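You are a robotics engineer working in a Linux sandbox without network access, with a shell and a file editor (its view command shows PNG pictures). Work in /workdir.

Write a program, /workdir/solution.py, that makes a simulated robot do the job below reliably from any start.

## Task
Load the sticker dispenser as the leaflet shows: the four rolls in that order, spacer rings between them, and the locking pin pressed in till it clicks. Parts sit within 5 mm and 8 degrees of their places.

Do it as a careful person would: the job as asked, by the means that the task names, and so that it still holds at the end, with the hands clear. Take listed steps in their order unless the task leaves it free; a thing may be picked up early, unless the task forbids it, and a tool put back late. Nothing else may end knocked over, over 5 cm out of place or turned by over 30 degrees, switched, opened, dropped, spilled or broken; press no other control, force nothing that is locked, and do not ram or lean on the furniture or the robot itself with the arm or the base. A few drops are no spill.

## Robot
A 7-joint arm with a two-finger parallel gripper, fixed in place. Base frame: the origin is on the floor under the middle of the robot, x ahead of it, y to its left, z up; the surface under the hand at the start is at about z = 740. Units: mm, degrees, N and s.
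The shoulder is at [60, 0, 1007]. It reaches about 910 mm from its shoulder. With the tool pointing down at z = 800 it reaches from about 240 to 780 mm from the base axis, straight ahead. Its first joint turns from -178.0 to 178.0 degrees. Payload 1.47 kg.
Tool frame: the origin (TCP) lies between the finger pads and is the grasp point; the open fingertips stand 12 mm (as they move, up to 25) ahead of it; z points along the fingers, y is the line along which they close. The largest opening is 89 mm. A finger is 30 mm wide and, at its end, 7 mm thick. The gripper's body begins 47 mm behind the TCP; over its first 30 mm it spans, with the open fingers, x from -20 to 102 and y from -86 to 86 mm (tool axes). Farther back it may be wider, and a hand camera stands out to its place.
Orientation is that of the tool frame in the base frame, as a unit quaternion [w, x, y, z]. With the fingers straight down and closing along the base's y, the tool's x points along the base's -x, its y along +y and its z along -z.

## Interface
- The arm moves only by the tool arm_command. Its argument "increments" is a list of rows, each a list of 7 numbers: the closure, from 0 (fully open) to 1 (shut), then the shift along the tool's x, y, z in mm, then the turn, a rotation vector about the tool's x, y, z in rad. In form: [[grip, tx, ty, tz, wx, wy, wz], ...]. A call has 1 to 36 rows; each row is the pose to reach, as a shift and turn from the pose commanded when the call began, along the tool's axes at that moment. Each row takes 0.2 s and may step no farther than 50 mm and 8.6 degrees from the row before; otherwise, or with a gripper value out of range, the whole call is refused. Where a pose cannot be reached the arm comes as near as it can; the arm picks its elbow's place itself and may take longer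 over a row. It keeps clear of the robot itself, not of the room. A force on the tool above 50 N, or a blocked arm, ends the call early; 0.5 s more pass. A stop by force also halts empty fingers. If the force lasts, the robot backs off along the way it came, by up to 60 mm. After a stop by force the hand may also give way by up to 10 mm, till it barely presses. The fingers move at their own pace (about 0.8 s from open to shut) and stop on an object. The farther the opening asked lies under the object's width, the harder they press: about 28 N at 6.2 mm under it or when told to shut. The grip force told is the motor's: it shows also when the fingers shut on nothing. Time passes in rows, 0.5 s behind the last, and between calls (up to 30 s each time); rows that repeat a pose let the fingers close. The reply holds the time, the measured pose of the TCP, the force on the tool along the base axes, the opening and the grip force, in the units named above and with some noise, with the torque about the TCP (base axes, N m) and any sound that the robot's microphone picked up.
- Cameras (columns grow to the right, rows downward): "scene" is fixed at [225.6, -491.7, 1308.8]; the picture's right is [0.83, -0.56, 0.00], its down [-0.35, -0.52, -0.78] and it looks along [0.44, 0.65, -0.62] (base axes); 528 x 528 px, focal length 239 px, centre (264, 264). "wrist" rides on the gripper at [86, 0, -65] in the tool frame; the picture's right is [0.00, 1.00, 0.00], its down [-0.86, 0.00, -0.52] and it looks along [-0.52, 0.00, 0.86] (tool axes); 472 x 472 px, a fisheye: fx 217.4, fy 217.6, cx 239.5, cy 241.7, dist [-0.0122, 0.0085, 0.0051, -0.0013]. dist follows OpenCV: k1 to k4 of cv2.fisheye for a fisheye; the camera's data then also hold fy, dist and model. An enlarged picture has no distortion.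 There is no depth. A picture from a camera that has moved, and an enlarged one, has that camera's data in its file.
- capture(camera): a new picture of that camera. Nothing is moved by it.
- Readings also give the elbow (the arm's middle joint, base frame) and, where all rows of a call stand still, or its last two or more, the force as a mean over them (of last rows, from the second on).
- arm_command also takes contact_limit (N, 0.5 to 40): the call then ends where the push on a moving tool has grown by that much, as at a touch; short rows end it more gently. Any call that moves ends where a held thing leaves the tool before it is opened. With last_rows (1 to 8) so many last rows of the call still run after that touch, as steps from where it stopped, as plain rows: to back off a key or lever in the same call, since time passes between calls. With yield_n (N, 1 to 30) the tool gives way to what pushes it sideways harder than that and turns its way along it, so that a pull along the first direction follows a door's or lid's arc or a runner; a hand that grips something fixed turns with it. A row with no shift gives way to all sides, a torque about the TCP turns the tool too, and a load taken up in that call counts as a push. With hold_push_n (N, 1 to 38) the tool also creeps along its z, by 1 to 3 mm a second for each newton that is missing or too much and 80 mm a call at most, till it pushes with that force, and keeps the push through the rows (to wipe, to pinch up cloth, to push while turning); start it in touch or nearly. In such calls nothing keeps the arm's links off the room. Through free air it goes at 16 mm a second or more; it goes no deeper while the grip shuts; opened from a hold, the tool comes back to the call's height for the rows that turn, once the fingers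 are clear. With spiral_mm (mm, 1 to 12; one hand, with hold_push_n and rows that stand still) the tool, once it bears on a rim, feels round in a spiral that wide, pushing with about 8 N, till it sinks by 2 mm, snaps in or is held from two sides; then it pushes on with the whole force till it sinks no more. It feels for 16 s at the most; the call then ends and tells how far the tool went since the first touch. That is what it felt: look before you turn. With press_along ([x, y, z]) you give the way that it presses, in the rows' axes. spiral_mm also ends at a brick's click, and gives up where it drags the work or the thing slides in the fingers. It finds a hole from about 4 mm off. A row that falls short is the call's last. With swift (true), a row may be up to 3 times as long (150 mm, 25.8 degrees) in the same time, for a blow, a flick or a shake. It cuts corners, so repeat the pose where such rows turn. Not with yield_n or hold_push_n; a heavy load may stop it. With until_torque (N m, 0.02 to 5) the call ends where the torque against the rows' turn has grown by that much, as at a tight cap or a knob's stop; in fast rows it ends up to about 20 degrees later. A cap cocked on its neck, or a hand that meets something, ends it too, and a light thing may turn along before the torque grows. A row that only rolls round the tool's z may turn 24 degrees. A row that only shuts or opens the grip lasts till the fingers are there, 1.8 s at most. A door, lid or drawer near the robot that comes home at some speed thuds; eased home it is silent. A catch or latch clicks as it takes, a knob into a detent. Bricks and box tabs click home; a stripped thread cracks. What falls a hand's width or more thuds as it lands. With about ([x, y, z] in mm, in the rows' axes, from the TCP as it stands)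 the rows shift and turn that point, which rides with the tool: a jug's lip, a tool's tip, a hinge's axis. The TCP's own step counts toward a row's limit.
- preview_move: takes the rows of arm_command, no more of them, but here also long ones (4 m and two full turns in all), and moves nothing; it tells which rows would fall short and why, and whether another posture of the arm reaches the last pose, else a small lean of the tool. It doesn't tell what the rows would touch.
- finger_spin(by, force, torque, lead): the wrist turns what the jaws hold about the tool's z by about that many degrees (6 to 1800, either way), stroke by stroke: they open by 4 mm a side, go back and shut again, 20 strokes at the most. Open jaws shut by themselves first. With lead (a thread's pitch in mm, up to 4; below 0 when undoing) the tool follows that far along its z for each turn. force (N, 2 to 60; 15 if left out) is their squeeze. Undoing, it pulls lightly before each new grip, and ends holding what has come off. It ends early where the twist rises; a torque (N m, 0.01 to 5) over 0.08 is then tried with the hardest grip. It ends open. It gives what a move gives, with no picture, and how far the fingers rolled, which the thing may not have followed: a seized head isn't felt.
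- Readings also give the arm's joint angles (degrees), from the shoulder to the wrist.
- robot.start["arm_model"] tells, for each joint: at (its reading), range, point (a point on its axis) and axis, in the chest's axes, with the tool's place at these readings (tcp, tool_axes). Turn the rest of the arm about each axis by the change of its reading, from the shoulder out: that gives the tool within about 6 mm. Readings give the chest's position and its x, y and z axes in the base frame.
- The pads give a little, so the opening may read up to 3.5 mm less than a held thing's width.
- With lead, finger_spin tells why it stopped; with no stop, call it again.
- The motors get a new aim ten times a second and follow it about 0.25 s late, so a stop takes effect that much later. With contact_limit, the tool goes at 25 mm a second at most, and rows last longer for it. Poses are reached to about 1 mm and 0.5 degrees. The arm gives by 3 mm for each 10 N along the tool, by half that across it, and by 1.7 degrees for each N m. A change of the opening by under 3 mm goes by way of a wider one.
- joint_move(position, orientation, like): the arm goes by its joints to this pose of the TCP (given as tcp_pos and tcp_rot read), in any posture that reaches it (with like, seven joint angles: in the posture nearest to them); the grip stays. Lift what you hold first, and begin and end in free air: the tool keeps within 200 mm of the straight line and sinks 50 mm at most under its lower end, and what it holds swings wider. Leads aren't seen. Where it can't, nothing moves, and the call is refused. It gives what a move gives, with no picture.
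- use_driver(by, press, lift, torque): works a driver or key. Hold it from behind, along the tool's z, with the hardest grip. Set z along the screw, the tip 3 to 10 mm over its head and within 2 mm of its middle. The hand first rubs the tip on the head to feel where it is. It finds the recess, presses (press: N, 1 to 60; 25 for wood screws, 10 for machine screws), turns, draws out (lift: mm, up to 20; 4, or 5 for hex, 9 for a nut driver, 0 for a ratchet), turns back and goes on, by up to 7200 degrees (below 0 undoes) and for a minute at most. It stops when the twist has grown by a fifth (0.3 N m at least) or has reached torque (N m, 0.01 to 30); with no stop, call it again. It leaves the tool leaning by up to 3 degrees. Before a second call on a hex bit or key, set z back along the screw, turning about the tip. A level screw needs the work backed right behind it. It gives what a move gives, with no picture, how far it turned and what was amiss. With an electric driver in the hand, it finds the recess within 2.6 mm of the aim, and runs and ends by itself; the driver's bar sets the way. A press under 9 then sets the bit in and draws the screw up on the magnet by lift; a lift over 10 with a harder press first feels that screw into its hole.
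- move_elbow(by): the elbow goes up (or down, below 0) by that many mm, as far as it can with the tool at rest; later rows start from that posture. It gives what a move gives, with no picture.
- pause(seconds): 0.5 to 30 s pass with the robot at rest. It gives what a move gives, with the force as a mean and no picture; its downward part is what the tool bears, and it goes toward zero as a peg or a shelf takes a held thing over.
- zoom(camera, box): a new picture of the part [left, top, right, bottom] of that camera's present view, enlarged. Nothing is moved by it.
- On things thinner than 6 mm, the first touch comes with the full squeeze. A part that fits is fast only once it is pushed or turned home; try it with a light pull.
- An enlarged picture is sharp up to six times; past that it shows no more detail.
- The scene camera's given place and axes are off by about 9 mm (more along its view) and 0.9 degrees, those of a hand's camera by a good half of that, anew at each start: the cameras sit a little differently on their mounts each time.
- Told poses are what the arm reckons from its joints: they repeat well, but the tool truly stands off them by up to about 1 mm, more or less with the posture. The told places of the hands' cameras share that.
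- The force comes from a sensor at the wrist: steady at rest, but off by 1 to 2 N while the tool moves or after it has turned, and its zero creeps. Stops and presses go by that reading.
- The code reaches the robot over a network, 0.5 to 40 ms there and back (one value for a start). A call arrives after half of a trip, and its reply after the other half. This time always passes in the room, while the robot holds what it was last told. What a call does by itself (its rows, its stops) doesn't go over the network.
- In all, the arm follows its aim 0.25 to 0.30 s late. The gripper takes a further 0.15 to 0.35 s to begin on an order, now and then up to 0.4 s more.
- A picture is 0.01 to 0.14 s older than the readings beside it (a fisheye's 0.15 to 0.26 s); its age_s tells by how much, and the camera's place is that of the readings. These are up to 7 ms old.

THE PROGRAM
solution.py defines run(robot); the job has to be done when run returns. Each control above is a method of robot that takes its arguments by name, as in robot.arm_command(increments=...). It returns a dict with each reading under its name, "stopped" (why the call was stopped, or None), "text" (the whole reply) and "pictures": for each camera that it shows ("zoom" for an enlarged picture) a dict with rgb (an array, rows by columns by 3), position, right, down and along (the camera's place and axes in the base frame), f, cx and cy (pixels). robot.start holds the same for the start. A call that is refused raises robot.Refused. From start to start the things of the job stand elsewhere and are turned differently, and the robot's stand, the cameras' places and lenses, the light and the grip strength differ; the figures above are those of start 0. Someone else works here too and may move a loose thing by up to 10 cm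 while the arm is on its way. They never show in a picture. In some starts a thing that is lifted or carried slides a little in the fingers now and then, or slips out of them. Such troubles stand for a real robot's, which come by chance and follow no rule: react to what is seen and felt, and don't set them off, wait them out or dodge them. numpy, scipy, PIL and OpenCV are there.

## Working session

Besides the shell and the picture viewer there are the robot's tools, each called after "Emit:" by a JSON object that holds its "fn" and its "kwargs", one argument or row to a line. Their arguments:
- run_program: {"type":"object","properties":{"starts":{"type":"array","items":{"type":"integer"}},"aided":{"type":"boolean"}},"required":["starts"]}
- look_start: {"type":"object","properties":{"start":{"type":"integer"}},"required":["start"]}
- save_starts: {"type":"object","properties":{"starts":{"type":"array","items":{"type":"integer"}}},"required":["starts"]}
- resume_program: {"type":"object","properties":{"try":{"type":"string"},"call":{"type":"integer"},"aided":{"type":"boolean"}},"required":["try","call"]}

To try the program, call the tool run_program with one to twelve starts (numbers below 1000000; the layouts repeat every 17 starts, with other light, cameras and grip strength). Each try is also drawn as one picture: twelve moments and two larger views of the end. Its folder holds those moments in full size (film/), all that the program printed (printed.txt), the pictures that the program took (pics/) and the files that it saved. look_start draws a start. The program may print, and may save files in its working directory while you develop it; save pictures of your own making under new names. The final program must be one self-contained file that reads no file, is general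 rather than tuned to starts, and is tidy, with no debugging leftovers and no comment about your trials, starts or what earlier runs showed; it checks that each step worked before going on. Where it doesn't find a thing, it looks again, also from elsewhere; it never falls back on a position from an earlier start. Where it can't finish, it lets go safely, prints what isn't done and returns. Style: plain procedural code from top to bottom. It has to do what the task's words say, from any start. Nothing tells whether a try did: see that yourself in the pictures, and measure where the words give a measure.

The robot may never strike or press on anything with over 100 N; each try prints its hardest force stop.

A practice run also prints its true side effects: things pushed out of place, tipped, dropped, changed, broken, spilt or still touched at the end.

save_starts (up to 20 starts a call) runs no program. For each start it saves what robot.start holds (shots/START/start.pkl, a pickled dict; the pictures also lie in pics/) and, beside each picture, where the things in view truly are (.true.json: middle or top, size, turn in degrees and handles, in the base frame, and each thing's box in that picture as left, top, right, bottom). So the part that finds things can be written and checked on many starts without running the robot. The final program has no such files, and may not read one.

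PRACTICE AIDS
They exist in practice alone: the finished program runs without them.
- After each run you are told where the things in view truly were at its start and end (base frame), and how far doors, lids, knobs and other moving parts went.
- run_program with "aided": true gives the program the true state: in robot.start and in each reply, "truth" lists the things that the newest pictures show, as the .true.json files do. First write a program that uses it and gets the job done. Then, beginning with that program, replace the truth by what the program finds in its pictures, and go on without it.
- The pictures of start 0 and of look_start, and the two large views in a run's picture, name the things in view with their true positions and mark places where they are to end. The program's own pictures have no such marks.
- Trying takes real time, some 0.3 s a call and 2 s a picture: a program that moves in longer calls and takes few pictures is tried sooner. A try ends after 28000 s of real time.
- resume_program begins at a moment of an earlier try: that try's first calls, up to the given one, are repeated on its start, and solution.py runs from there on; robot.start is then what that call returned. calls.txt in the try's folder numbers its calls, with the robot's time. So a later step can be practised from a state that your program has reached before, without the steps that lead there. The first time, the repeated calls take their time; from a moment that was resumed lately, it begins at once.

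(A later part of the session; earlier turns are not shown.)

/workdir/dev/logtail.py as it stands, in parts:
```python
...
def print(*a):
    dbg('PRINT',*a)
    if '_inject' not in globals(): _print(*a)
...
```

View /workdir/runs/027_start129/film.png

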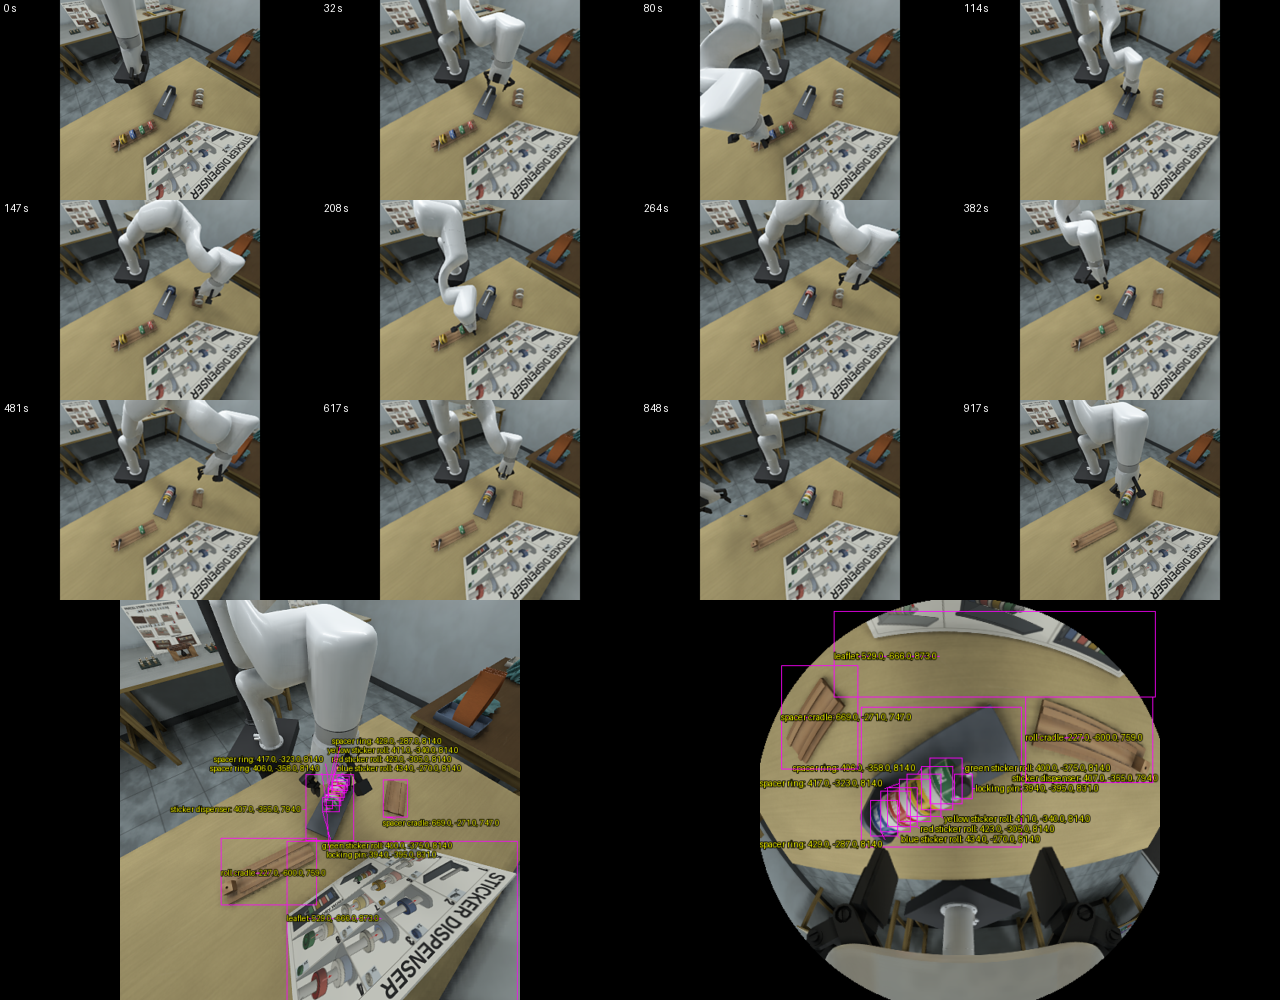

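```bash
cd /workdir; cat > dev/meas.py <<'EOF'
import sys,numpy as np
# per line: start | dispenser x y yaw | blue, ring, red, ring, yellow, ring, green as x y yaw | pin x y   (all discs z 814, pin z 831 checked by eye)
W=np.array([25,12,25,12,25,12,25.]); want=-102+np.cumsum(W)-W/2
for l in sys.stdin:
    if not l.strip(): continue
    v=[float(t) for t in l.split()]; s,d,P,pin=v[0],v[1:4],np.reshape(v[4:25],(7,3)),np.array(v[25:27])
    a=np.radians(d[2]); R=np.array([[np.cos(a),np.sin(a)],[-np.sin(a),np.cos(a)]])
    q=(P[:,:2]-d[:2])@R.T; q[1::2]=q[1::2][np.argsort(q[1::2,0])]; p=R@(pin-d[:2])
    ang=abs((P[:,2]-d[2])%180-90).max()
    print(int(s),'worst off place %.1f mm'%np.hypot(q[:,0]-want,q[:,1]).max(),'worst turn %.0f deg'%ang,'pin off hole %.1f'%np.hypot(p[0]-42,p[1]))
EOF
python3 dev/meas.py <<'EOF'
120 502 -436 -146 576 -386 -56 499 -439 124 545 -407 125 530 -417 125 514 -428 -56 560 -396 -56 484 -449 -56 468 -460
121 521 153 175 610 145 -95 518 153 -95 573 148 -95 555 150 -95 537 152 85 592 147 -95 500 155 -95 480 157
122 566 -8 -23 483 26 67 569 -9 -113 518 12 67 535 5 67 552 -3 67 501 19 67 586 -17 67 605 -24
123 563 184 164 649 159 74 560 185 -106 614 169 -106 596 174 -106 578 179 74 632 164 74 542 190 -106 523 195
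124 632 -341 -140 700 -283 -50 629 -343 -50 672 -307 -53 658 -319 -50 643 -331 -50 686 -295 -50 615 -355 -50 600 -368
125 629 -216 -151 708 -173 119 659 -200 119 675 -190 -61 692 -182 119 643 -208 -61 627 -217 119 610 -226 -62 592 -236
126 647 130 -111 679 213 -21 646 127 160 666 179 159 659 161 160 652 144 -23 672 196 159 639 109 -20 632 91
127 678 203 27 598 163 117 681 205 -63 631 180 117 648 188 -63 664 196 117 615 171 -63 698 213 117 715 222
128 464 -415 -20 380 -383 -110 466 -416 -110 414 -396 70 432 -403 -110 449 -409 70 397 -390 -110 484 -422 69 503 -429
129 407 -355 -108 434 -270 -18 406 -358 162 423 -305 -18 417 -323 -18 411 -340 162 429 -287 -18 400 -375 -18 394 -395
130 532 9 34 458 -41 -56 504 -10 -56 489 -20 124 474 -30 -56 520 1 -56 535 11 -56 550 22 -56 567 33
131 580 -381 -8 491 -369 -98 583 -382 -99 528 -374 82 546 -376 -98 565 -379 -99 510 -371 -98 602 -385 -98 622 -387
EOF
python3 - <<'EOF'
import glob,cv2,numpy as np
ims=[]
for r in sorted(glob.glob('/workdir/runs/027_*')):
    f=sorted(glob.glob(r+'/pics/*_zoom.png'))[-1]; im=cv2.resize(cv2.imread(f),(320,320)); cv2.putText(im,r[-3:],(4,18),0,0.6,(0,0,255),2); ims.append(im)
cv2.imwrite('/tmp/m.png',np.vstack([np.hstack(ims[i:i+4]) for i in (0,4,8)]))
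EOF
```

```text
120 worst off place 1.4 mm worst turn 1 deg pin off hole 1.0
121 worst off place 0.7 mm worst turn 0 deg pin off hole 0.9
122 worst off place 1.1 mm worst turn 0 deg pin off hole 0.5
123 worst off place 0.9 mm worst turn 0 deg pin off hole 0.7
124 worst off place 0.9 mm worst turn 3 deg pin off hole 0.2
125 worst off place 1.0 mm worst turn 1 deg pin off hole 0.4
126 worst off place 1.0 mm worst turn 2 deg pin off hole 0.2
127 worst off place 0.9 mm worst turn 0 deg pin off hole 0.4
128 worst off place 1.4 mm worst turn 1 deg pin off hole 0.6
129 worst off place 0.8 mm worst turn 0 deg pin off hole 0.1
130 worst off place 1.1 mm worst turn 0 deg pin off hole 0.5
131 worst off place 1.2 mm worst turn 1 deg pin off hole 0.4
```

View /tmp/m.png

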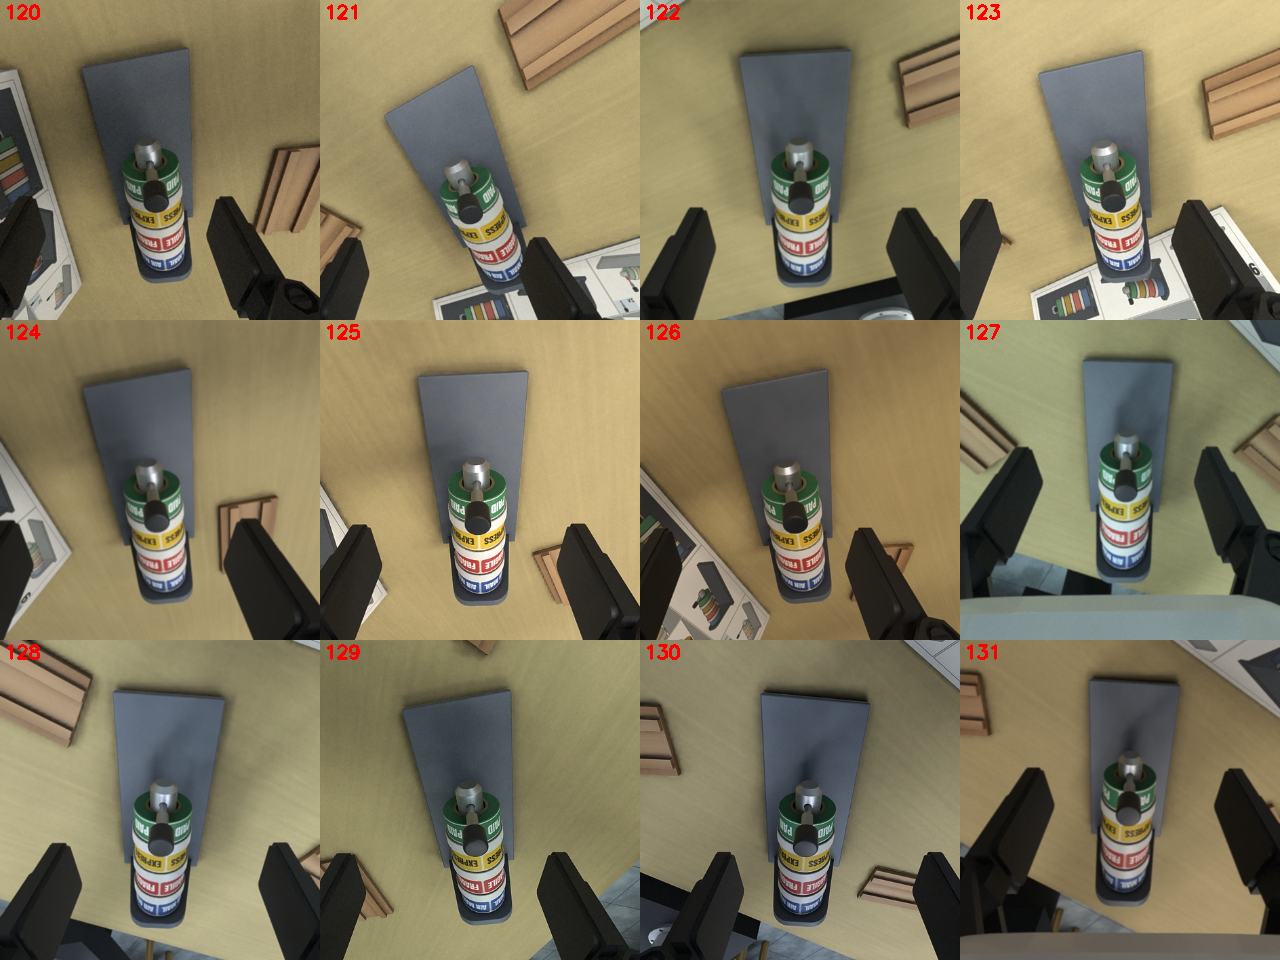

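Emit:
{"fn": "run_program", "kwargs": {
  "starts": [132,133,134,135,136,137,138,139,140,141,142,143]
}}

```text
start 132: the program ran to its end; ended at 699 s after 356 calls; force stops 0; side effects: none; picture: runs/028_start132/film.png
truly, at the start (base frame, mm): sticker dispenser middle [623.0, 78.0, 794.0], turned -146.0 degrees; blue sticker roll middle [641.0, -231.0, 775.0], turned -164.0 degrees; spacer ring middle [512.0, 409.0, 777.0], turned -15.0 degrees; red sticker roll middle [607.0, -116.0, 775.0], turned -164.0 degrees; spacer ring middle [498.0, 356.0, 777.0], turned -15.0 degrees; yellow sticker roll middle [658.0, -289.0, 775.0], turned -164.0 degrees; spacer ring middle [484.0, 303.0, 777.0], turned -15.0 degrees; green sticker roll middle [624.0, -174.0, 775.0], turned -164.0 degrees; locking pin middle [674.0, -344.0, 782.0], turned -74.0 degrees; spacer cradle middle [498.0, 356.0, 747.0], turned -105.0 degrees
truly, at the end (base frame, mm): sticker dispenser middle [623.0, 78.0, 794.0], turned -146.0 degrees; blue sticker roll middle [697.0, 128.0, 814.0], turned 124.0 degrees; spacer ring middle [621.0, 76.0, 814.0], turned 124.0 degrees; red sticker roll middle [667.0, 107.0, 814.0], turned 124.0 degrees; spacer ring middle [651.0, 97.0, 814.0], turned 124.0 degrees; yellow sticker roll middle [636.0, 87.0, 814.0], turned 124.0 degrees; spacer ring middle [682.0, 118.0, 814.0], turned 124.0 degrees; green sticker roll middle [605.0, 66.0, 814.0], turned 124.0 degrees; locking pin middle [589.0, 54.0, 831.0], turned -167.0 degrees; leaflet middle [901.0, 127.0, 873.0], turned -89.0 degrees; roll cradle middle [640.0, -221.0, 759.0], turned -74.0 degrees; spacer cradle middle [499.0, 356.0, 747.0], turned -105.0 degrees
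Trying again: the part 'ring 3' has slipped out of the fingers
Trying again: the part 'green' has slipped out of the fingers
Done: blue, ring 1, red, ring 2, yellow, ring 3, green and the pin are in place.

start 133: the program ran to its end; ended at 552 s after 289 calls; force stops 0; side effects: none; picture: runs/028_start133/film.png
truly, at the start (base frame, mm): sticker dispenser middle [441.0, -497.0, 794.0], turned -79.0 degrees; blue sticker roll middle [152.0, -672.0, 775.0], turned 144.0 degrees; spacer ring middle [688.0, -321.0, 777.0], turned -62.0 degrees; red sticker roll middle [223.0, -576.0, 775.0], turned 144.0 degrees; spacer ring middle [640.0, -347.0, 777.0], turned -62.0 degrees; yellow sticker roll middle [117.0, -721.0, 775.0], turned 144.0 degrees; spacer ring middle [591.0, -373.0, 777.0], turned -62.0 degrees; green sticker roll middle [188.0, -624.0, 775.0], turned 144.0 degrees; locking pin middle [105.0, -768.0, 782.0], turned -108.0 degrees; spacer cradle middle [640.0, -347.0, 747.0], turned -152.0 degrees
truly, at the end (base frame, mm): sticker dispenser middle [441.0, -497.0, 794.0], turned -79.0 degrees; blue sticker roll middle [424.0, -409.0, 814.0], turned 11.0 degrees; spacer ring middle [441.0, -501.0, 814.0], turned 12.0 degrees; red sticker roll middle [431.0, -446.0, 814.0], turned 11.0 degrees; spacer ring middle [434.0, -464.0, 814.0], turned -169.0 degrees; yellow sticker roll middle [438.0, -483.0, 814.0], turned 12.0 degrees; spacer ring middle [427.0, -428.0, 814.0], turned 11.0 degrees; green sticker roll middle [445.0, -520.0, 814.0], turned 9.0 degrees; locking pin middle [449.0, -539.0, 831.0], turned -116.0 degrees; leaflet middle [600.0, -725.0, 873.0], turned -126.0 degrees; spacer cradle middle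 [641.0, -349.0, 747.0], turned -152.0 degrees; roll cradle middle [158.0, -664.0, 759.0], turned -127.0 degrees
Done: blue, ring 1, red, ring 2, yellow, ring 3, green and the pin are in place.

start 134: the program ran to its end; ended at 883 s after 441 calls; force stops 0; side effects: none; picture: runs/028_start134/film.png
truly, at the start (base frame, mm): sticker dispenser middle [628.0, 51.0, 794.0], turned 18.0 degrees; blue sticker roll middle [609.0, -221.0, 775.0], turned -174.0 degrees; spacer ring middle [612.0, 413.0, 777.0], turned -34.0 degrees; red sticker roll middle [597.0, -101.0, 775.0], turned -174.0 degrees; spacer ring middle [581.0, 368.0, 777.0], turned -34.0 degrees; yellow sticker roll middle [615.0, -280.0, 775.0], turned -174.0 degrees; spacer ring middle [550.0, 322.0, 777.0], turned -34.0 degrees; green sticker roll middle [603.0, -161.0, 775.0], turned -174.0 degrees; locking pin middle [603.0, -362.0, 752.0], turned -145.0 degrees; spacer cradle middle [581.0, 368.0, 747.0], turned -124.0 degrees
truly, at the end (base frame, mm): sticker dispenser middle [628.0, 51.0, 794.0], turned 18.0 degrees; blue sticker roll middle [543.0, 23.0, 814.0], turned 108.0 degrees; spacer ring middle [631.0, 52.0, 814.0], turned 108.0 degrees; red sticker roll middle [578.0, 34.0, 814.0], turned 108.0 degrees; spacer ring middle [596.0, 40.0, 814.0], turned 108.0 degrees; yellow sticker roll middle [613.0, 46.0, 814.0], turned 108.0 degrees; spacer ring middle [561.0, 28.0, 814.0], turned 108.0 degrees; green sticker roll middle [649.0, 58.0, 814.0], turned 108.0 degrees; locking pin middle [668.0, 64.0, 831.0], turned 157.0 degrees; leaflet middle [931.0, 138.0, 873.0], turned -101.0 degrees; roll cradle middle [610.0, -209.0, 759.0], turned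 -84.0 degrees; spacer cradle middle [581.0, 367.0, 747.0], turned -124.0 degrees
Trying again: the pin is not in its hole
Trying again: there is no way to grip the part 'pin'
Done: blue, ring 1, red, ring 2, yellow, ring 3, green and the pin are in place.

start 135: the program ran to its end; ended at 556 s after 279 calls; force stops 0; side effects: none; picture: runs/028_start135/film.png
truly, at the start (base frame, mm): sticker dispenser middle [568.0, -407.0, 794.0], turned -174.0 degrees; blue sticker roll middle [253.0, -546.0, 775.0], turned 146.0 degrees; spacer ring middle [721.0, -134.0, 777.0], turned -62.0 degrees; red sticker roll middle [320.0, -446.0, 775.0], turned 146.0 degrees; spacer ring middle [672.0, -160.0, 777.0], turned -62.0 degrees; yellow sticker roll middle [219.0, -595.0, 775.0], turned 146.0 degrees; spacer ring middle [624.0, -186.0, 777.0], turned -62.0 degrees; green sticker roll middle [286.0, -496.0, 775.0], turned 146.0 degrees; locking pin middle [187.0, -642.0, 782.0], turned -124.0 degrees
truly, at the end (base frame, mm): sticker dispenser middle [568.0, -407.0, 794.0], turned -174.0 degrees; blue sticker roll middle [657.0, -399.0, 814.0], turned -84.0 degrees; spacer ring middle [565.0, -408.0, 814.0], turned 96.0 degrees; red sticker roll middle [620.0, -402.0, 814.0], turned 96.0 degrees; spacer ring middle [602.0, -404.0, 814.0], turned 96.0 degrees; yellow sticker roll middle [584.0, -406.0, 814.0], turned -84.0 degrees; spacer ring middle [639.0, -400.0, 814.0], turned -84.0 degrees; green sticker roll middle [547.0, -409.0, 814.0], turned -84.0 degrees; locking pin middle [526.0, -411.0, 831.0], turned 140.0 degrees; leaflet middle [801.0, -544.0, 873.0], turned -128.0 degrees; spacer cradle middle [672.0, -159.0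, 747.0], turned -151.0 degrees; roll cradle middle [258.0, -537.0, 759.0], turned -124.0 degrees
Done: blue, ring 1, red, ring 2, yellow, ring 3, green and the pin are in place.

start 136: the program ran to its end; ended at 774 s after 389 calls; force stops 0; side effects: none; picture: runs/028_start136/film.png
truly, at the start (base frame, mm): sticker dispenser middle [555.0, 69.0, 794.0], turned -112.0 degrees; blue sticker roll middle [442.0, -248.0, 775.0], turned -180.0 degrees; spacer ring middle [559.0, 404.0, 777.0], turned 27.0 degrees; red sticker roll middle [441.0, -128.0, 775.0], turned -180.0 degrees; spacer ring middle [584.0, 355.0, 777.0], turned 27.0 degrees; yellow sticker roll middle [443.0, -308.0, 775.0], turned -180.0 degrees; spacer ring middle [609.0, 306.0, 777.0], turned 27.0 degrees; green sticker roll middle [442.0, -188.0, 775.0], turned -180.0 degrees; locking pin middle [443.0, -365.0, 782.0], turned -90.0 degrees; leaflet middle [843.0, 135.0, 873.0], turned -82.0 degrees; spacer cradle middle [584.0, 355.0, 747.0], turned -63.0 degrees
truly, at the end (base frame, mm): sticker dispenser middle [555.0, 69.0, 794.0], turned -112.0 degrees; blue sticker roll middle [589.0, 152.0, 814.0], turned 158.0 degrees; spacer ring middle [555.0, 66.0, 814.0], turned 158.0 degrees; red sticker roll middle [575.0, 118.0, 814.0], turned 158.0 degrees; spacer ring middle [568.0, 101.0, 814.0], turned -22.0 degrees; yellow sticker roll middle [561.0, 84.0, 814.0], turned -22.0 degrees; spacer ring middle [582.0, 135.0, 814.0], turned -22.0 degrees; green sticker roll middle [547.0, 49.0, 814.0], turned -22.0 degrees; locking pin middle [540.0, 30.0, 831.0], turned -141.0 degrees; leaflet middle [843.0, 135.0, 873.0], turned -82.0 degrees; roll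 cradle middle [442.0, -238.0, 759.0], turned -89.0 degrees; spacer cradle middle [584.0, 355.0, 747.0], turned -63.0 degrees
Trying again: the part 'blue' has slipped out of the fingers
Trying again: the part 'ring 1' has slipped out of the fingers
Done: blue, ring 1, red, ring 2, yellow, ring 3, green and the pin are in place.

start 137: the program ran to its end; ended at 988 s after 438 calls; force stops 0; side effects: none; picture: runs/028_start137/film.png
truly, at the start (base frame, mm): sticker dispenser middle [502.0, -436.0, 794.0], turned -146.0 degrees; blue sticker roll middle [153.0, -535.0, 775.0], turned 144.0 degrees; spacer ring middle [522.0, -185.0, 777.0], turned -59.0 degrees; red sticker roll middle [224.0, -438.0, 775.0], turned 144.0 degrees; spacer ring middle [475.0, -213.0, 777.0], turned -59.0 degrees; yellow sticker roll middle [118.0, -583.0, 775.0], turned 144.0 degrees; spacer ring middle [427.0, -241.0, 777.0], turned -59.0 degrees; green sticker roll middle [189.0, -486.0, 775.0], turned 144.0 degrees; locking pin middle [80.0, -602.0, 758.0], turned -77.0 degrees; spacer cradle middle [475.0, -213.0, 747.0], turned -149.0 degrees
truly, at the end (base frame, mm): sticker dispenser middle [502.0, -436.0, 794.0], turned -146.0 degrees; blue sticker roll middle [576.0, -386.0, 814.0], turned -56.0 degrees; spacer ring middle [201.0, -64.0, 52.0], turned -162.0 degrees; red sticker roll middle [545.0, -407.0, 814.0], turned -56.0 degrees; spacer ring middle [530.0, -417.0, 814.0], turned 125.0 degrees; yellow sticker roll middle [514.0, -428.0, 814.0], turned 125.0 degrees; spacer ring middle [560.0, -396.0, 814.0], turned 125.0 degrees; green sticker roll middle [188.0, -486.0, 775.0], turned 143.0 degrees; locking pin middle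 [79.0, -601.0, 758.0], turned -78.0 degrees
Trying again: the part 'red' has slipped out of the fingers
Trying again: the part 'yellow' has slipped out of the fingers
Trying again: the part 'yellow' has slipped out of the fingers
Trying again: the part 'ring 3' has slipped out of the fingers
Not done: the part 'ring 3' is not to be found. Still to be put on: ring 3, green, pin.

start 138: the program ran to its end; ended at 602 s after 318 calls; force stops 0; side effects: none; picture: runs/028_start138/film.png
truly, at the start (base frame, mm): sticker dispenser middle [521.0, 153.0, 794.0], turned 175.0 degrees; blue sticker roll middle [525.0, -197.0, 775.0], turned -162.0 degrees; spacer ring middle [416.0, 393.0, 777.0], turned 1.0 degrees; red sticker roll middle [487.0, -83.0, 775.0], turned -162.0 degrees; spacer ring middle [417.0, 338.0, 777.0], turned 1.0 degrees; yellow sticker roll middle [543.0, -254.0, 775.0], turned -162.0 degrees; spacer ring middle [418.0, 283.0, 777.0], turned 1.0 degrees; green sticker roll middle [506.0, -140.0, 775.0], turned -162.0 degrees; locking pin middle [561.0, -308.0, 782.0], turned -72.0 degrees; spacer cradle middle [417.0, 338.0, 747.0], turned -89.0 degrees
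truly, at the end (base frame, mm): sticker dispenser middle [521.0, 153.0, 794.0], turned 175.0 degrees; blue sticker roll middle [610.0, 145.0, 814.0], turned -95.0 degrees; spacer ring middle [518.0, 153.0, 814.0], turned 85.0 degrees; red sticker roll middle [573.0, 148.0, 814.0], turned 85.0 degrees; spacer ring middle [555.0, 150.0, 814.0], turned 85.0 degrees; yellow sticker roll middle [537.0, 152.0, 814.0], turned -95.0 degrees; spacer ring middle [592.0, 146.0, 814.0], turned 85.0 degrees; green sticker roll middle [499.0, 155.0, 814.0], turned -95.0 degrees; locking pin middle [480.0, 157.0, 831.0], turned 151.0 degrees; spacer cradle middle [417.0, 338.0, 747.0], turned -89.0 degrees; leaflet middle [862.0, 155.0, 873.0], turned -94.0 degrees; roll cradle middle [522.0, -188.0, 759.0], turned -72.0 degrees
Done: blue, ring 1, red, ring 2, yellow, ring 3, green and the pin are in place.

start 139: the program ran to its end; ended at 631 s after 315 calls; force stops 0; side effects: none; picture: runs/028_start139/film.png
truly, at the start (base frame, mm): sticker dispenser middle [566.0, -8.0, 794.0], turned -23.0 degrees; blue sticker roll middle [574.0, -297.0, 775.0], turned 177.0 degrees; spacer ring middle [687.0, 342.0, 777.0], turned -40.0 degrees; red sticker roll middle [581.0, -177.0, 775.0], turned 177.0 degrees; spacer ring middle [652.0, 300.0, 777.0], turned -40.0 degrees; yellow sticker roll middle [571.0, -357.0, 775.0], turned 177.0 degrees; spacer ring middle [617.0, 258.0, 777.0], turned -40.0 degrees; green sticker roll middle [578.0, -237.0, 775.0], turned 177.0 degrees; locking pin middle [551.0, -438.0, 771.0], turned -35.0 degrees
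truly, at the end (base frame, mm): sticker dispenser middle [566.0, -8.0, 794.0], turned -23.0 degrees; blue sticker roll middle [483.0, 26.0, 814.0], turned -113.0 degrees; spacer ring middle [569.0, -10.0, 814.0], turned 67.0 degrees; red sticker roll middle [518.0, 12.0, 814.0], turned 67.0 degrees; spacer ring middle [535.0, 5.0, 814.0], turned -113.0 degrees; yellow sticker roll middle [552.0, -3.0, 814.0], turned -113.0 degrees; spacer ring middle [500.0, 19.0, 814.0], turned 67.0 degrees; green sticker roll middle [586.0, -17.0, 814.0], turned -113.0 degrees; locking pin middle [605.0, -24.0, 831.0], turned 63.0 degrees; leaflet middle [852.0, 86.0, 873.0], turned -89.0 degrees; roll cradle middle [575.0, -287.0, 759.0], turned -93.0 degrees; spacer cradle middle [652.0, 300.0, 747.0], turned -130.0 degrees
Trying again: the part 'blue' has slipped out of the fingers
Done: blue, ring 1, red, ring 2, yellow, ring 3, green and the pin are in place.

start 140: the program ran to its end; ended at 558 s after 280 calls; force stops 0; side effects: none; picture: runs/028_start140/film.png
truly, at the start (base frame, mm): sticker dispenser middle [563.0, 183.0, 794.0], turned 164.0 degrees; blue sticker roll middle [632.0, -198.0, 775.0], turned -173.0 degrees; spacer ring middle [571.0, 451.0, 777.0], turned -3.0 degrees; red sticker roll middle [617.0, -79.0, 775.0], turned -173.0 degrees; spacer ring middle [568.0, 396.0, 777.0], turned -3.0 degrees; yellow sticker roll middle [640.0, -258.0, 775.0], turned -173.0 degrees; spacer ring middle [565.0, 341.0, 777.0], turned -3.0 degrees; green sticker roll middle [625.0, -139.0, 775.0], turned -173.0 degrees; locking pin middle [646.0, -315.0, 782.0], turned -83.0 degrees; spacer cradle middle [568.0, 396.0, 747.0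], turned -93.0 degrees
truly, at the end (base frame, mm): sticker dispenser middle [563.0, 183.0, 794.0], turned 164.0 degrees; blue sticker roll middle [650.0, 159.0, 814.0], turned -106.0 degrees; spacer ring middle [561.0, 184.0, 814.0], turned 74.0 degrees; red sticker roll middle [614.0, 169.0, 814.0], turned -106.0 degrees; spacer ring middle [596.0, 174.0, 814.0], turned -106.0 degrees; yellow sticker roll middle [578.0, 179.0, 814.0], turned 74.0 degrees; spacer ring middle [632.0, 164.0, 814.0], turned -106.0 degrees; green sticker roll middle [543.0, 189.0, 814.0], turned 74.0 degrees; locking pin middle [523.0, 195.0, 831.0], turned 93.0 degrees; spacer cradle middle [569.0, 396.0, 747.0], turned -93.0 degrees; leaflet middle [862.0, 118.0, 873.0], turned -79.0 degrees
Done: blue, ring 1, red, ring 2, yellow, ring 3, green and the pin are in place.

start 141: the program ran to its end; ended at 635 s after 311 calls; force stops 0; side effects: none; picture: runs/028_start141/film.png
truly, at the start (base frame, mm): sticker dispenser middle [632.0, -341.0, 794.0], turned -140.0 degrees; blue sticker roll middle [337.0, -567.0, 775.0], turned 154.0 degrees; spacer ring middle [693.0, -102.0, 777.0], turned -46.0 degrees; red sticker roll middle [389.0, -459.0, 775.0], turned 154.0 degrees; spacer ring middle [654.0, -140.0, 777.0], turned -46.0 degrees; yellow sticker roll middle [311.0, -621.0, 775.0], turned 154.0 degrees; spacer ring middle [615.0, -179.0, 777.0], turned -46.0 degrees; green sticker roll middle [363.0, -513.0, 775.0], turned 154.0 degrees; locking pin middle [286.0, -673.0, 782.0], turned -116.0 degrees; spacer cradle middle [654.0, -140.0, 747.0], turned -136.0 degrees
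truly, at the end (base frame, mm): sticker dispenser middle [632.0, -341.0, 794.0], turned -140.0 degrees; blue sticker roll middle [700.0, -283.0, 814.0], turned 130.0 degrees; spacer ring middle [630.0, -343.0, 814.0], turned 130.0 degrees; red sticker roll middle [672.0, -307.0, 814.0], turned 130.0 degrees; spacer ring middle [658.0, -319.0, 814.0], turned 130.0 degrees; yellow sticker roll middle [644.0, -331.0, 814.0], turned 130.0 degrees; spacer ring middle [686.0, -295.0, 814.0], turned -50.0 degrees; green sticker roll middle [615.0, -355.0, 814.0], turned -50.0 degrees; locking pin middle [600.0, -368.0, 831.0], turned -153.0 degrees; leaflet middle [749.0, -587.0, 873.0], turned -133.0 degrees; spacer cradle middle [654.0, -140.0, 747.0], turned -135.0 degrees; roll cradle middle [341.0, -558.0, 759.0], turned -116.0 degrees
Trying again: the part 'red' has slipped out of the fingers
Done: blue, ring 1, red, ring 2, yellow, ring 3, green and the pin are in place.

start 142: the program ran to its end; ended at 640 s after 316 calls; force stops 0; side effects: none; picture: runs/028_start142/film.png
truly, at the start (base frame, mm): sticker dispenser middle [629.0, -216.0, 794.0], turned -151.0 degrees; blue sticker roll middle [391.0, -490.0, 775.0], turned 156.0 degrees; spacer ring middle [784.0, 68.0, 777.0], turned -40.0 degrees; red sticker roll middle [440.0, -380.0, 775.0], turned 156.0 degrees; spacer ring middle [748.0, 25.0, 777.0], turned -40.0 degrees; yellow sticker roll middle [367.0, -545.0, 775.0], turned 156.0 degrees; spacer ring middle [713.0, -17.0, 777.0], turned -40.0 degrees; green sticker roll middle [416.0, -435.0, 775.0], turned 156.0 degrees; locking pin middle [344.0, -597.0, 782.0], turned -114.0 degrees; roll cradle middle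 [395.0, -481.0, 759.0], turned -114.0 degrees
truly, at the end (base frame, mm): sticker dispenser middle [629.0, -216.0, 794.0], turned -151.0 degrees; blue sticker roll middle [708.0, -173.0, 814.0], turned 119.0 degrees; spacer ring middle [692.0, -182.0, 814.0], turned 119.0 degrees; red sticker roll middle [675.0, -191.0, 814.0], turned 119.0 degrees; spacer ring middle [626.0, -217.0, 814.0], turned -61.0 degrees; yellow sticker roll middle [643.0, -208.0, 814.0], turned -61.0 degrees; spacer ring middle [659.0, -200.0, 814.0], turned 119.0 degrees; green sticker roll middle [610.0, -226.0, 814.0], turned 119.0 degrees; locking pin middle [592.0, -236.0, 831.0], turned -170.0 degrees; leaflet middle [826.0, -445.0, 873.0], turned -145.0 degrees; spacer cradle middle [749.0, 25.0, 747.0], turned -130.0 degrees; roll cradle middle [396.0, -481.0, 759.0], turned -114.0 degrees
Done: blue, ring 1, red, ring 2, yellow, ring 3, green and the pin are in place.

start 143: the program ran to its end; ended at 631 s after 309 calls; force stops 0; side effects: none; picture: runs/028_start143/film.png
truly, at the start (base frame, mm): sticker dispenser middle [647.0, 129.0, 794.0], turned -111.0 degrees; blue sticker roll middle [538.0, -185.0, 775.0], turned -162.0 degrees; spacer ring middle [631.0, 455.0, 777.0], turned -28.0 degrees; red sticker roll middle [500.0, -71.0, 775.0], turned -162.0 degrees; spacer ring middle [605.0, 407.0, 777.0], turned -28.0 degrees; yellow sticker roll middle [557.0, -242.0, 775.0], turned -162.0 degrees; spacer ring middle [579.0, 358.0, 777.0], turned -28.0 degrees; green sticker roll middle [519.0, -128.0, 775.0], turned -162.0 degrees; spacer cradle middle [605.0, 407.0, 747.0], turned -118.0 degrees
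truly, at the end (base frame, mm): sticker dispenser middle [647.0, 130.0, 794.0], turned -111.0 degrees; blue sticker roll middle [679.0, 213.0, 814.0], turned -21.0 degrees; spacer ring middle [646.0, 127.0, 814.0], turned 159.0 degrees; red sticker roll middle [666.0, 179.0, 814.0], turned -21.0 degrees; spacer ring middle [659.0, 161.0, 814.0], turned -21.0 degrees; yellow sticker roll middle [652.0, 144.0, 814.0], turned -21.0 degrees; spacer ring middle [672.0, 196.0, 814.0], turned -21.0 degrees; green sticker roll middle [639.0, 109.0, 814.0], turned -21.0 degrees; locking pin middle [633.0, 90.0, 831.0], turned -178.0 degrees; leaflet middle [921.0, 208.0, 873.0], turned -97.0 degrees; roll cradle middle [523.0, -178.0, 759.0], turned -77.0 degrees; spacer cradle middle [604.0, 407.0, 747.0], turned -118.0 degrees
Done: blue, ring 1, red, ring 2, yellow, ring 3, green and the pin are in place.
```

```bash
cd /workdir; head -c 600 runs/028_start137/calls.txt; ls runs/028_start137/film; ls runs/028_start137/pics | wc -l; cat runs/028_start137/pics/$(ls runs/028_start137/pics | grep json | tail -1)
```

```text
1 3.6 s joint_move
2 5.0 s arm_command
3 5.0 s capture
4 8.0 s arm_command
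5 8.0 s capture
6 10.9 s arm_command
7 10.9 s capture
8 13.9 s arm_command
9 14.9 s move_elbow
10 16.1 s arm_command
11 16.1 s capture
12 19.0 s arm_command
13 20.1 s move_elbow
14 21.2 s arm_command
15 21.2 s capture
16 32.6 s arm_command
17 32.6 s zoom
18 36.8 s arm_command
19 36.8 s zoom
20 39.0 s arm_command
21 39.8 s move_elbow
22 41.0 s arm_command
23 41.0 s zoom
24 44.1 s arm_command
25 45.1 s move_elbow
26 46.2 s arm_command
27 46.3 s zoom
28 48.6 s arm_command
29 49.7 s move_elbow
30 50.8 s arm_command
31 50.8 00_0s.png
01_33s.png
02_80s.png
03_118s.png
04_150s.png
05_224s.png
06_297s.png
07_424s.png
08_530s.png
09_655s.png
10_929s.png
11_988s.png
274
{"position": [572.6, 238.8, 1151.7], "right": [0.4241, -0.9056, -0.0024], "down": [-0.8937, -0.419, 0.1606], "along": [-0.1464, -0.066, -0.9871], "f": 217.4, "cx": 239.5, "cy": 241.7, "fy": 217.6, "dist": [-0.0122, 0.0085, 0.0051, -0.0013], "model": "fisheye", "age_s": 0.203}
```

View /workdir/runs/028_start137/film.png

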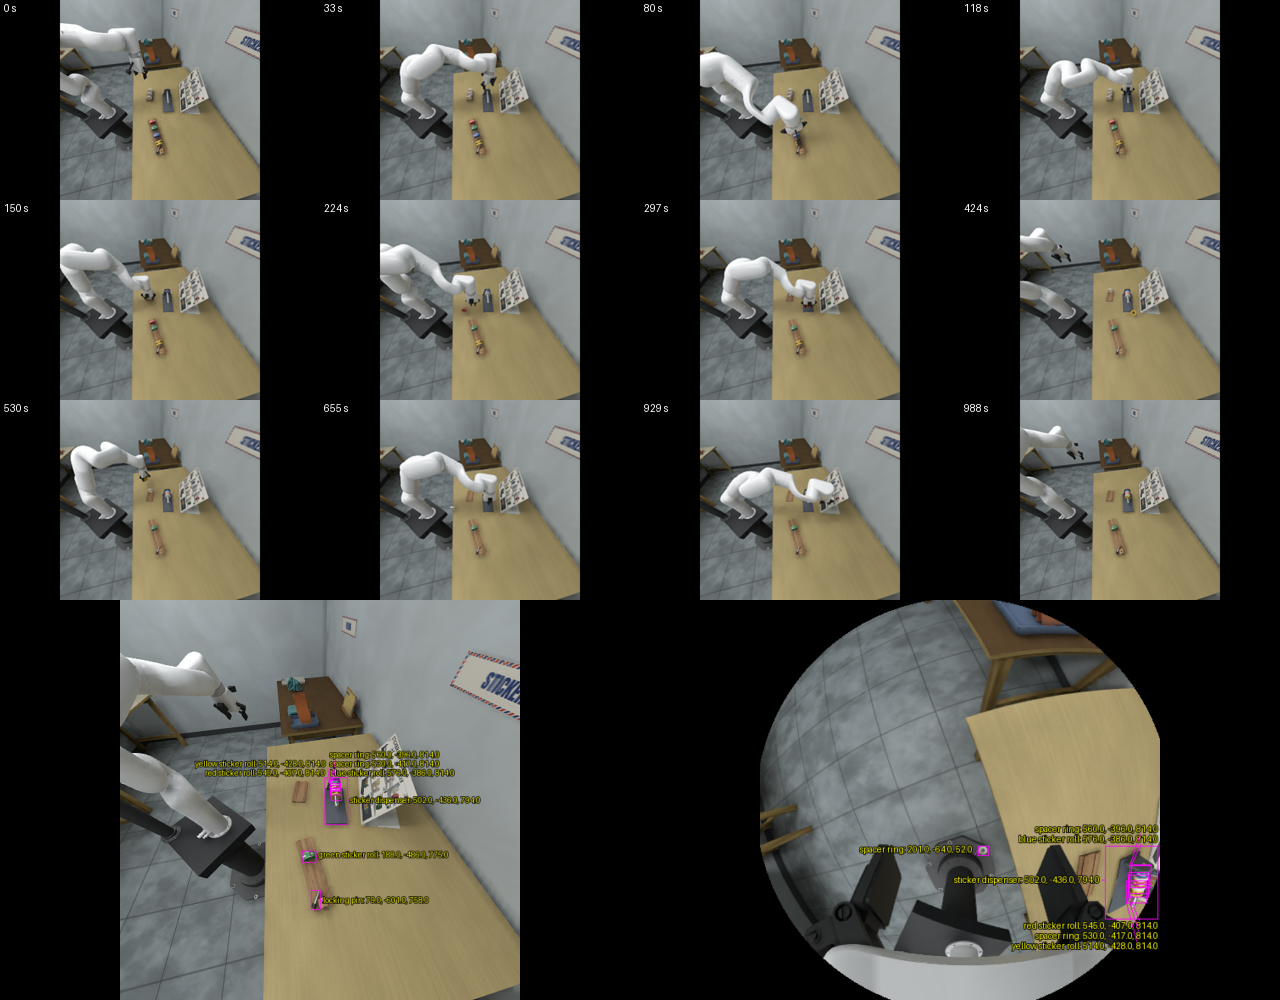

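```bash
cd /workdir; python3 - <<'EOF'
import glob,cv2,numpy as np,json
r='/workdir/runs/028_start134'
fs=sorted(glob.glob(r+'/pics/*.png')); print(len(fs)); print([f.split('/')[-1][:-4] for f in fs][-85:])
EOF
sed -n 240,330p runs/028_start134/calls.txt | awk '{printf "%s:%s:%s ", $1,$2,substr($4,1,4)}'
```

```text
123
['134_zoom', '136_zoom', '141_zoom', '150_zoom', '151_zoom', '154_zoom', '155_zoom', '168_zoom', '170_zoom', '174_zoom', '179_zoom', '185_zoom', '186_zoom', '190_zoom', '191_zoom', '199_zoom', '201_zoom', '203_zoom', '207_zoom', '214_zoom', '215_zoom', '218_zoom', '219_zoom', '230_zoom', '233_zoom', '235_zoom', '239_zoom', '246_zoom', '247_zoom', '250_zoom', '251_zoom', '260_zoom', '262_wrist', '264_wrist', '266_wrist', '268_wrist', '272_wrist', '275_zoom', '277_zoom', '281_zoom', '289_zoom', '303_zoom', '305_zoom', '309_zoom', '314_zoom', '320_zoom', '321_zoom', '324_zoom', '325_zoom', '371_zoom', '385_wrist', '387_wrist', '389_wrist', '391_wrist', '393_wrist', '396_zoom', '398_zoom', '400_zoom', '402_zoom', '404_zoom', '406_zoom', '408_zoom', '410_zoom', '412_zoom', '415_zoom', '417_wrist', '419_wrist', '421_wrist', '423_wrist', '427_wrist', '429_zoom', '432_zoom', '436_zoom', '438_zoom', '440_zoom', '444_zoom', '448_zoom', '450_zoom', '453_zoom', '457_zoom', '465_zoom', '466_zoom', '469_zoom', '470_zoom', '480_zoom']
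240:474.6:arm_ 241:474.6:zoom 242:479.2:arm_ 243:480.5:move 244:481.6:arm_ 245:481.6:zoom 246:493.9:arm_ 247:495.9:arm_ 248:496.9:move 249:498.0:arm_ 250:499.4:arm_ 251:500.9:arm_ 252:500.9:zoom 253:502.2:arm_ 254:504.9:arm_ 255:506.3:arm_ 256:509.0:arm_ 257:515.0:arm_ 258:516.6:arm_ 259:520.5:arm_ 260:521.6:arm_ 261:523.0:arm_ 262:525.3:arm_ 263:526.9:arm_ 264:531.4:arm_ 265:531.5:zoom 266:536.0:arm_ 267:536.0:zoom 268:540.6:arm_ 269:541.7:move 270:542.8:arm_ 271:542.8:zoom 272:550.0:arm_ 273:551.3:arm_ 274:552.9:arm_ 275:552.9:zoom 276:554.1:arm_ 277:556.9:arm_ 278:558.2:arm_ 279:561.0:arm_ 280:566.4:arm_ 281:566.4:zoom 282:566.4:zoom 283:567.7:arm_ 284:569.5:arm_ 285:569.5:zoom 286:569.7:zoom 287:570.9:arm_ 288:573.4:arm_ 289:574.6:arm_ 290:575.8:arm_ 291:577.0:arm_ 292:578.2:arm_ 293:579.4:arm_ 294:580.8:arm_ 295:581.9:arm_ 296:583.5:arm_ 297:584.6:arm_ 298:587.2:arm_ 299:588.4:arm_ 300:589.6:arm_ 301:590.8:arm_ 302:592.1:arm_ 303:593.3:arm_ 304:594.7:arm_ 305:595.8:arm_ 306:597.4:arm_ 307:598.5:arm_ 308:601.1:arm_ 309:602.2:arm_ 310:603.5:arm_ 311:604.7:arm_ 312:606.1:arm_ 313:607.2:arm_ 314:608.5:arm_ 315:609.7:arm_ 316:611.2:arm_ 317:612.4:arm_ 318:615.0:arm_ 319:616.1:arm_ 320:617.4:arm_ 321:618.6:arm_ 322:619.8:arm_ 323:621.0:arm_ 324:622.2:arm_ 325:623.4:arm_ 326:624.5:arm_ 327:626.5:arm_ 328:628.0:arm_ 329:633.2:arm_ 330:633.2:zoom 
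```

```bash
cd /workdir; python3 - <<'EOF'
import glob,cv2,numpy as np,json
r='/workdir/runs/028_start134/pics/'
ims=[]
for n in '281 289 309 314 320 321 324 325 371 396 398 415'.split():
    im=cv2.resize(cv2.imread(r+n+'_zoom.png'),(360,360)); cv2.putText(im,n,(4,18),0,0.6,(0,0,255),2); ims.append(im)
cv2.imwrite('/tmp/m.png',np.vstack([np.hstack(ims[i:i+4]) for i in (0,4,8)]))
EOF
```

```text
(no output)
```

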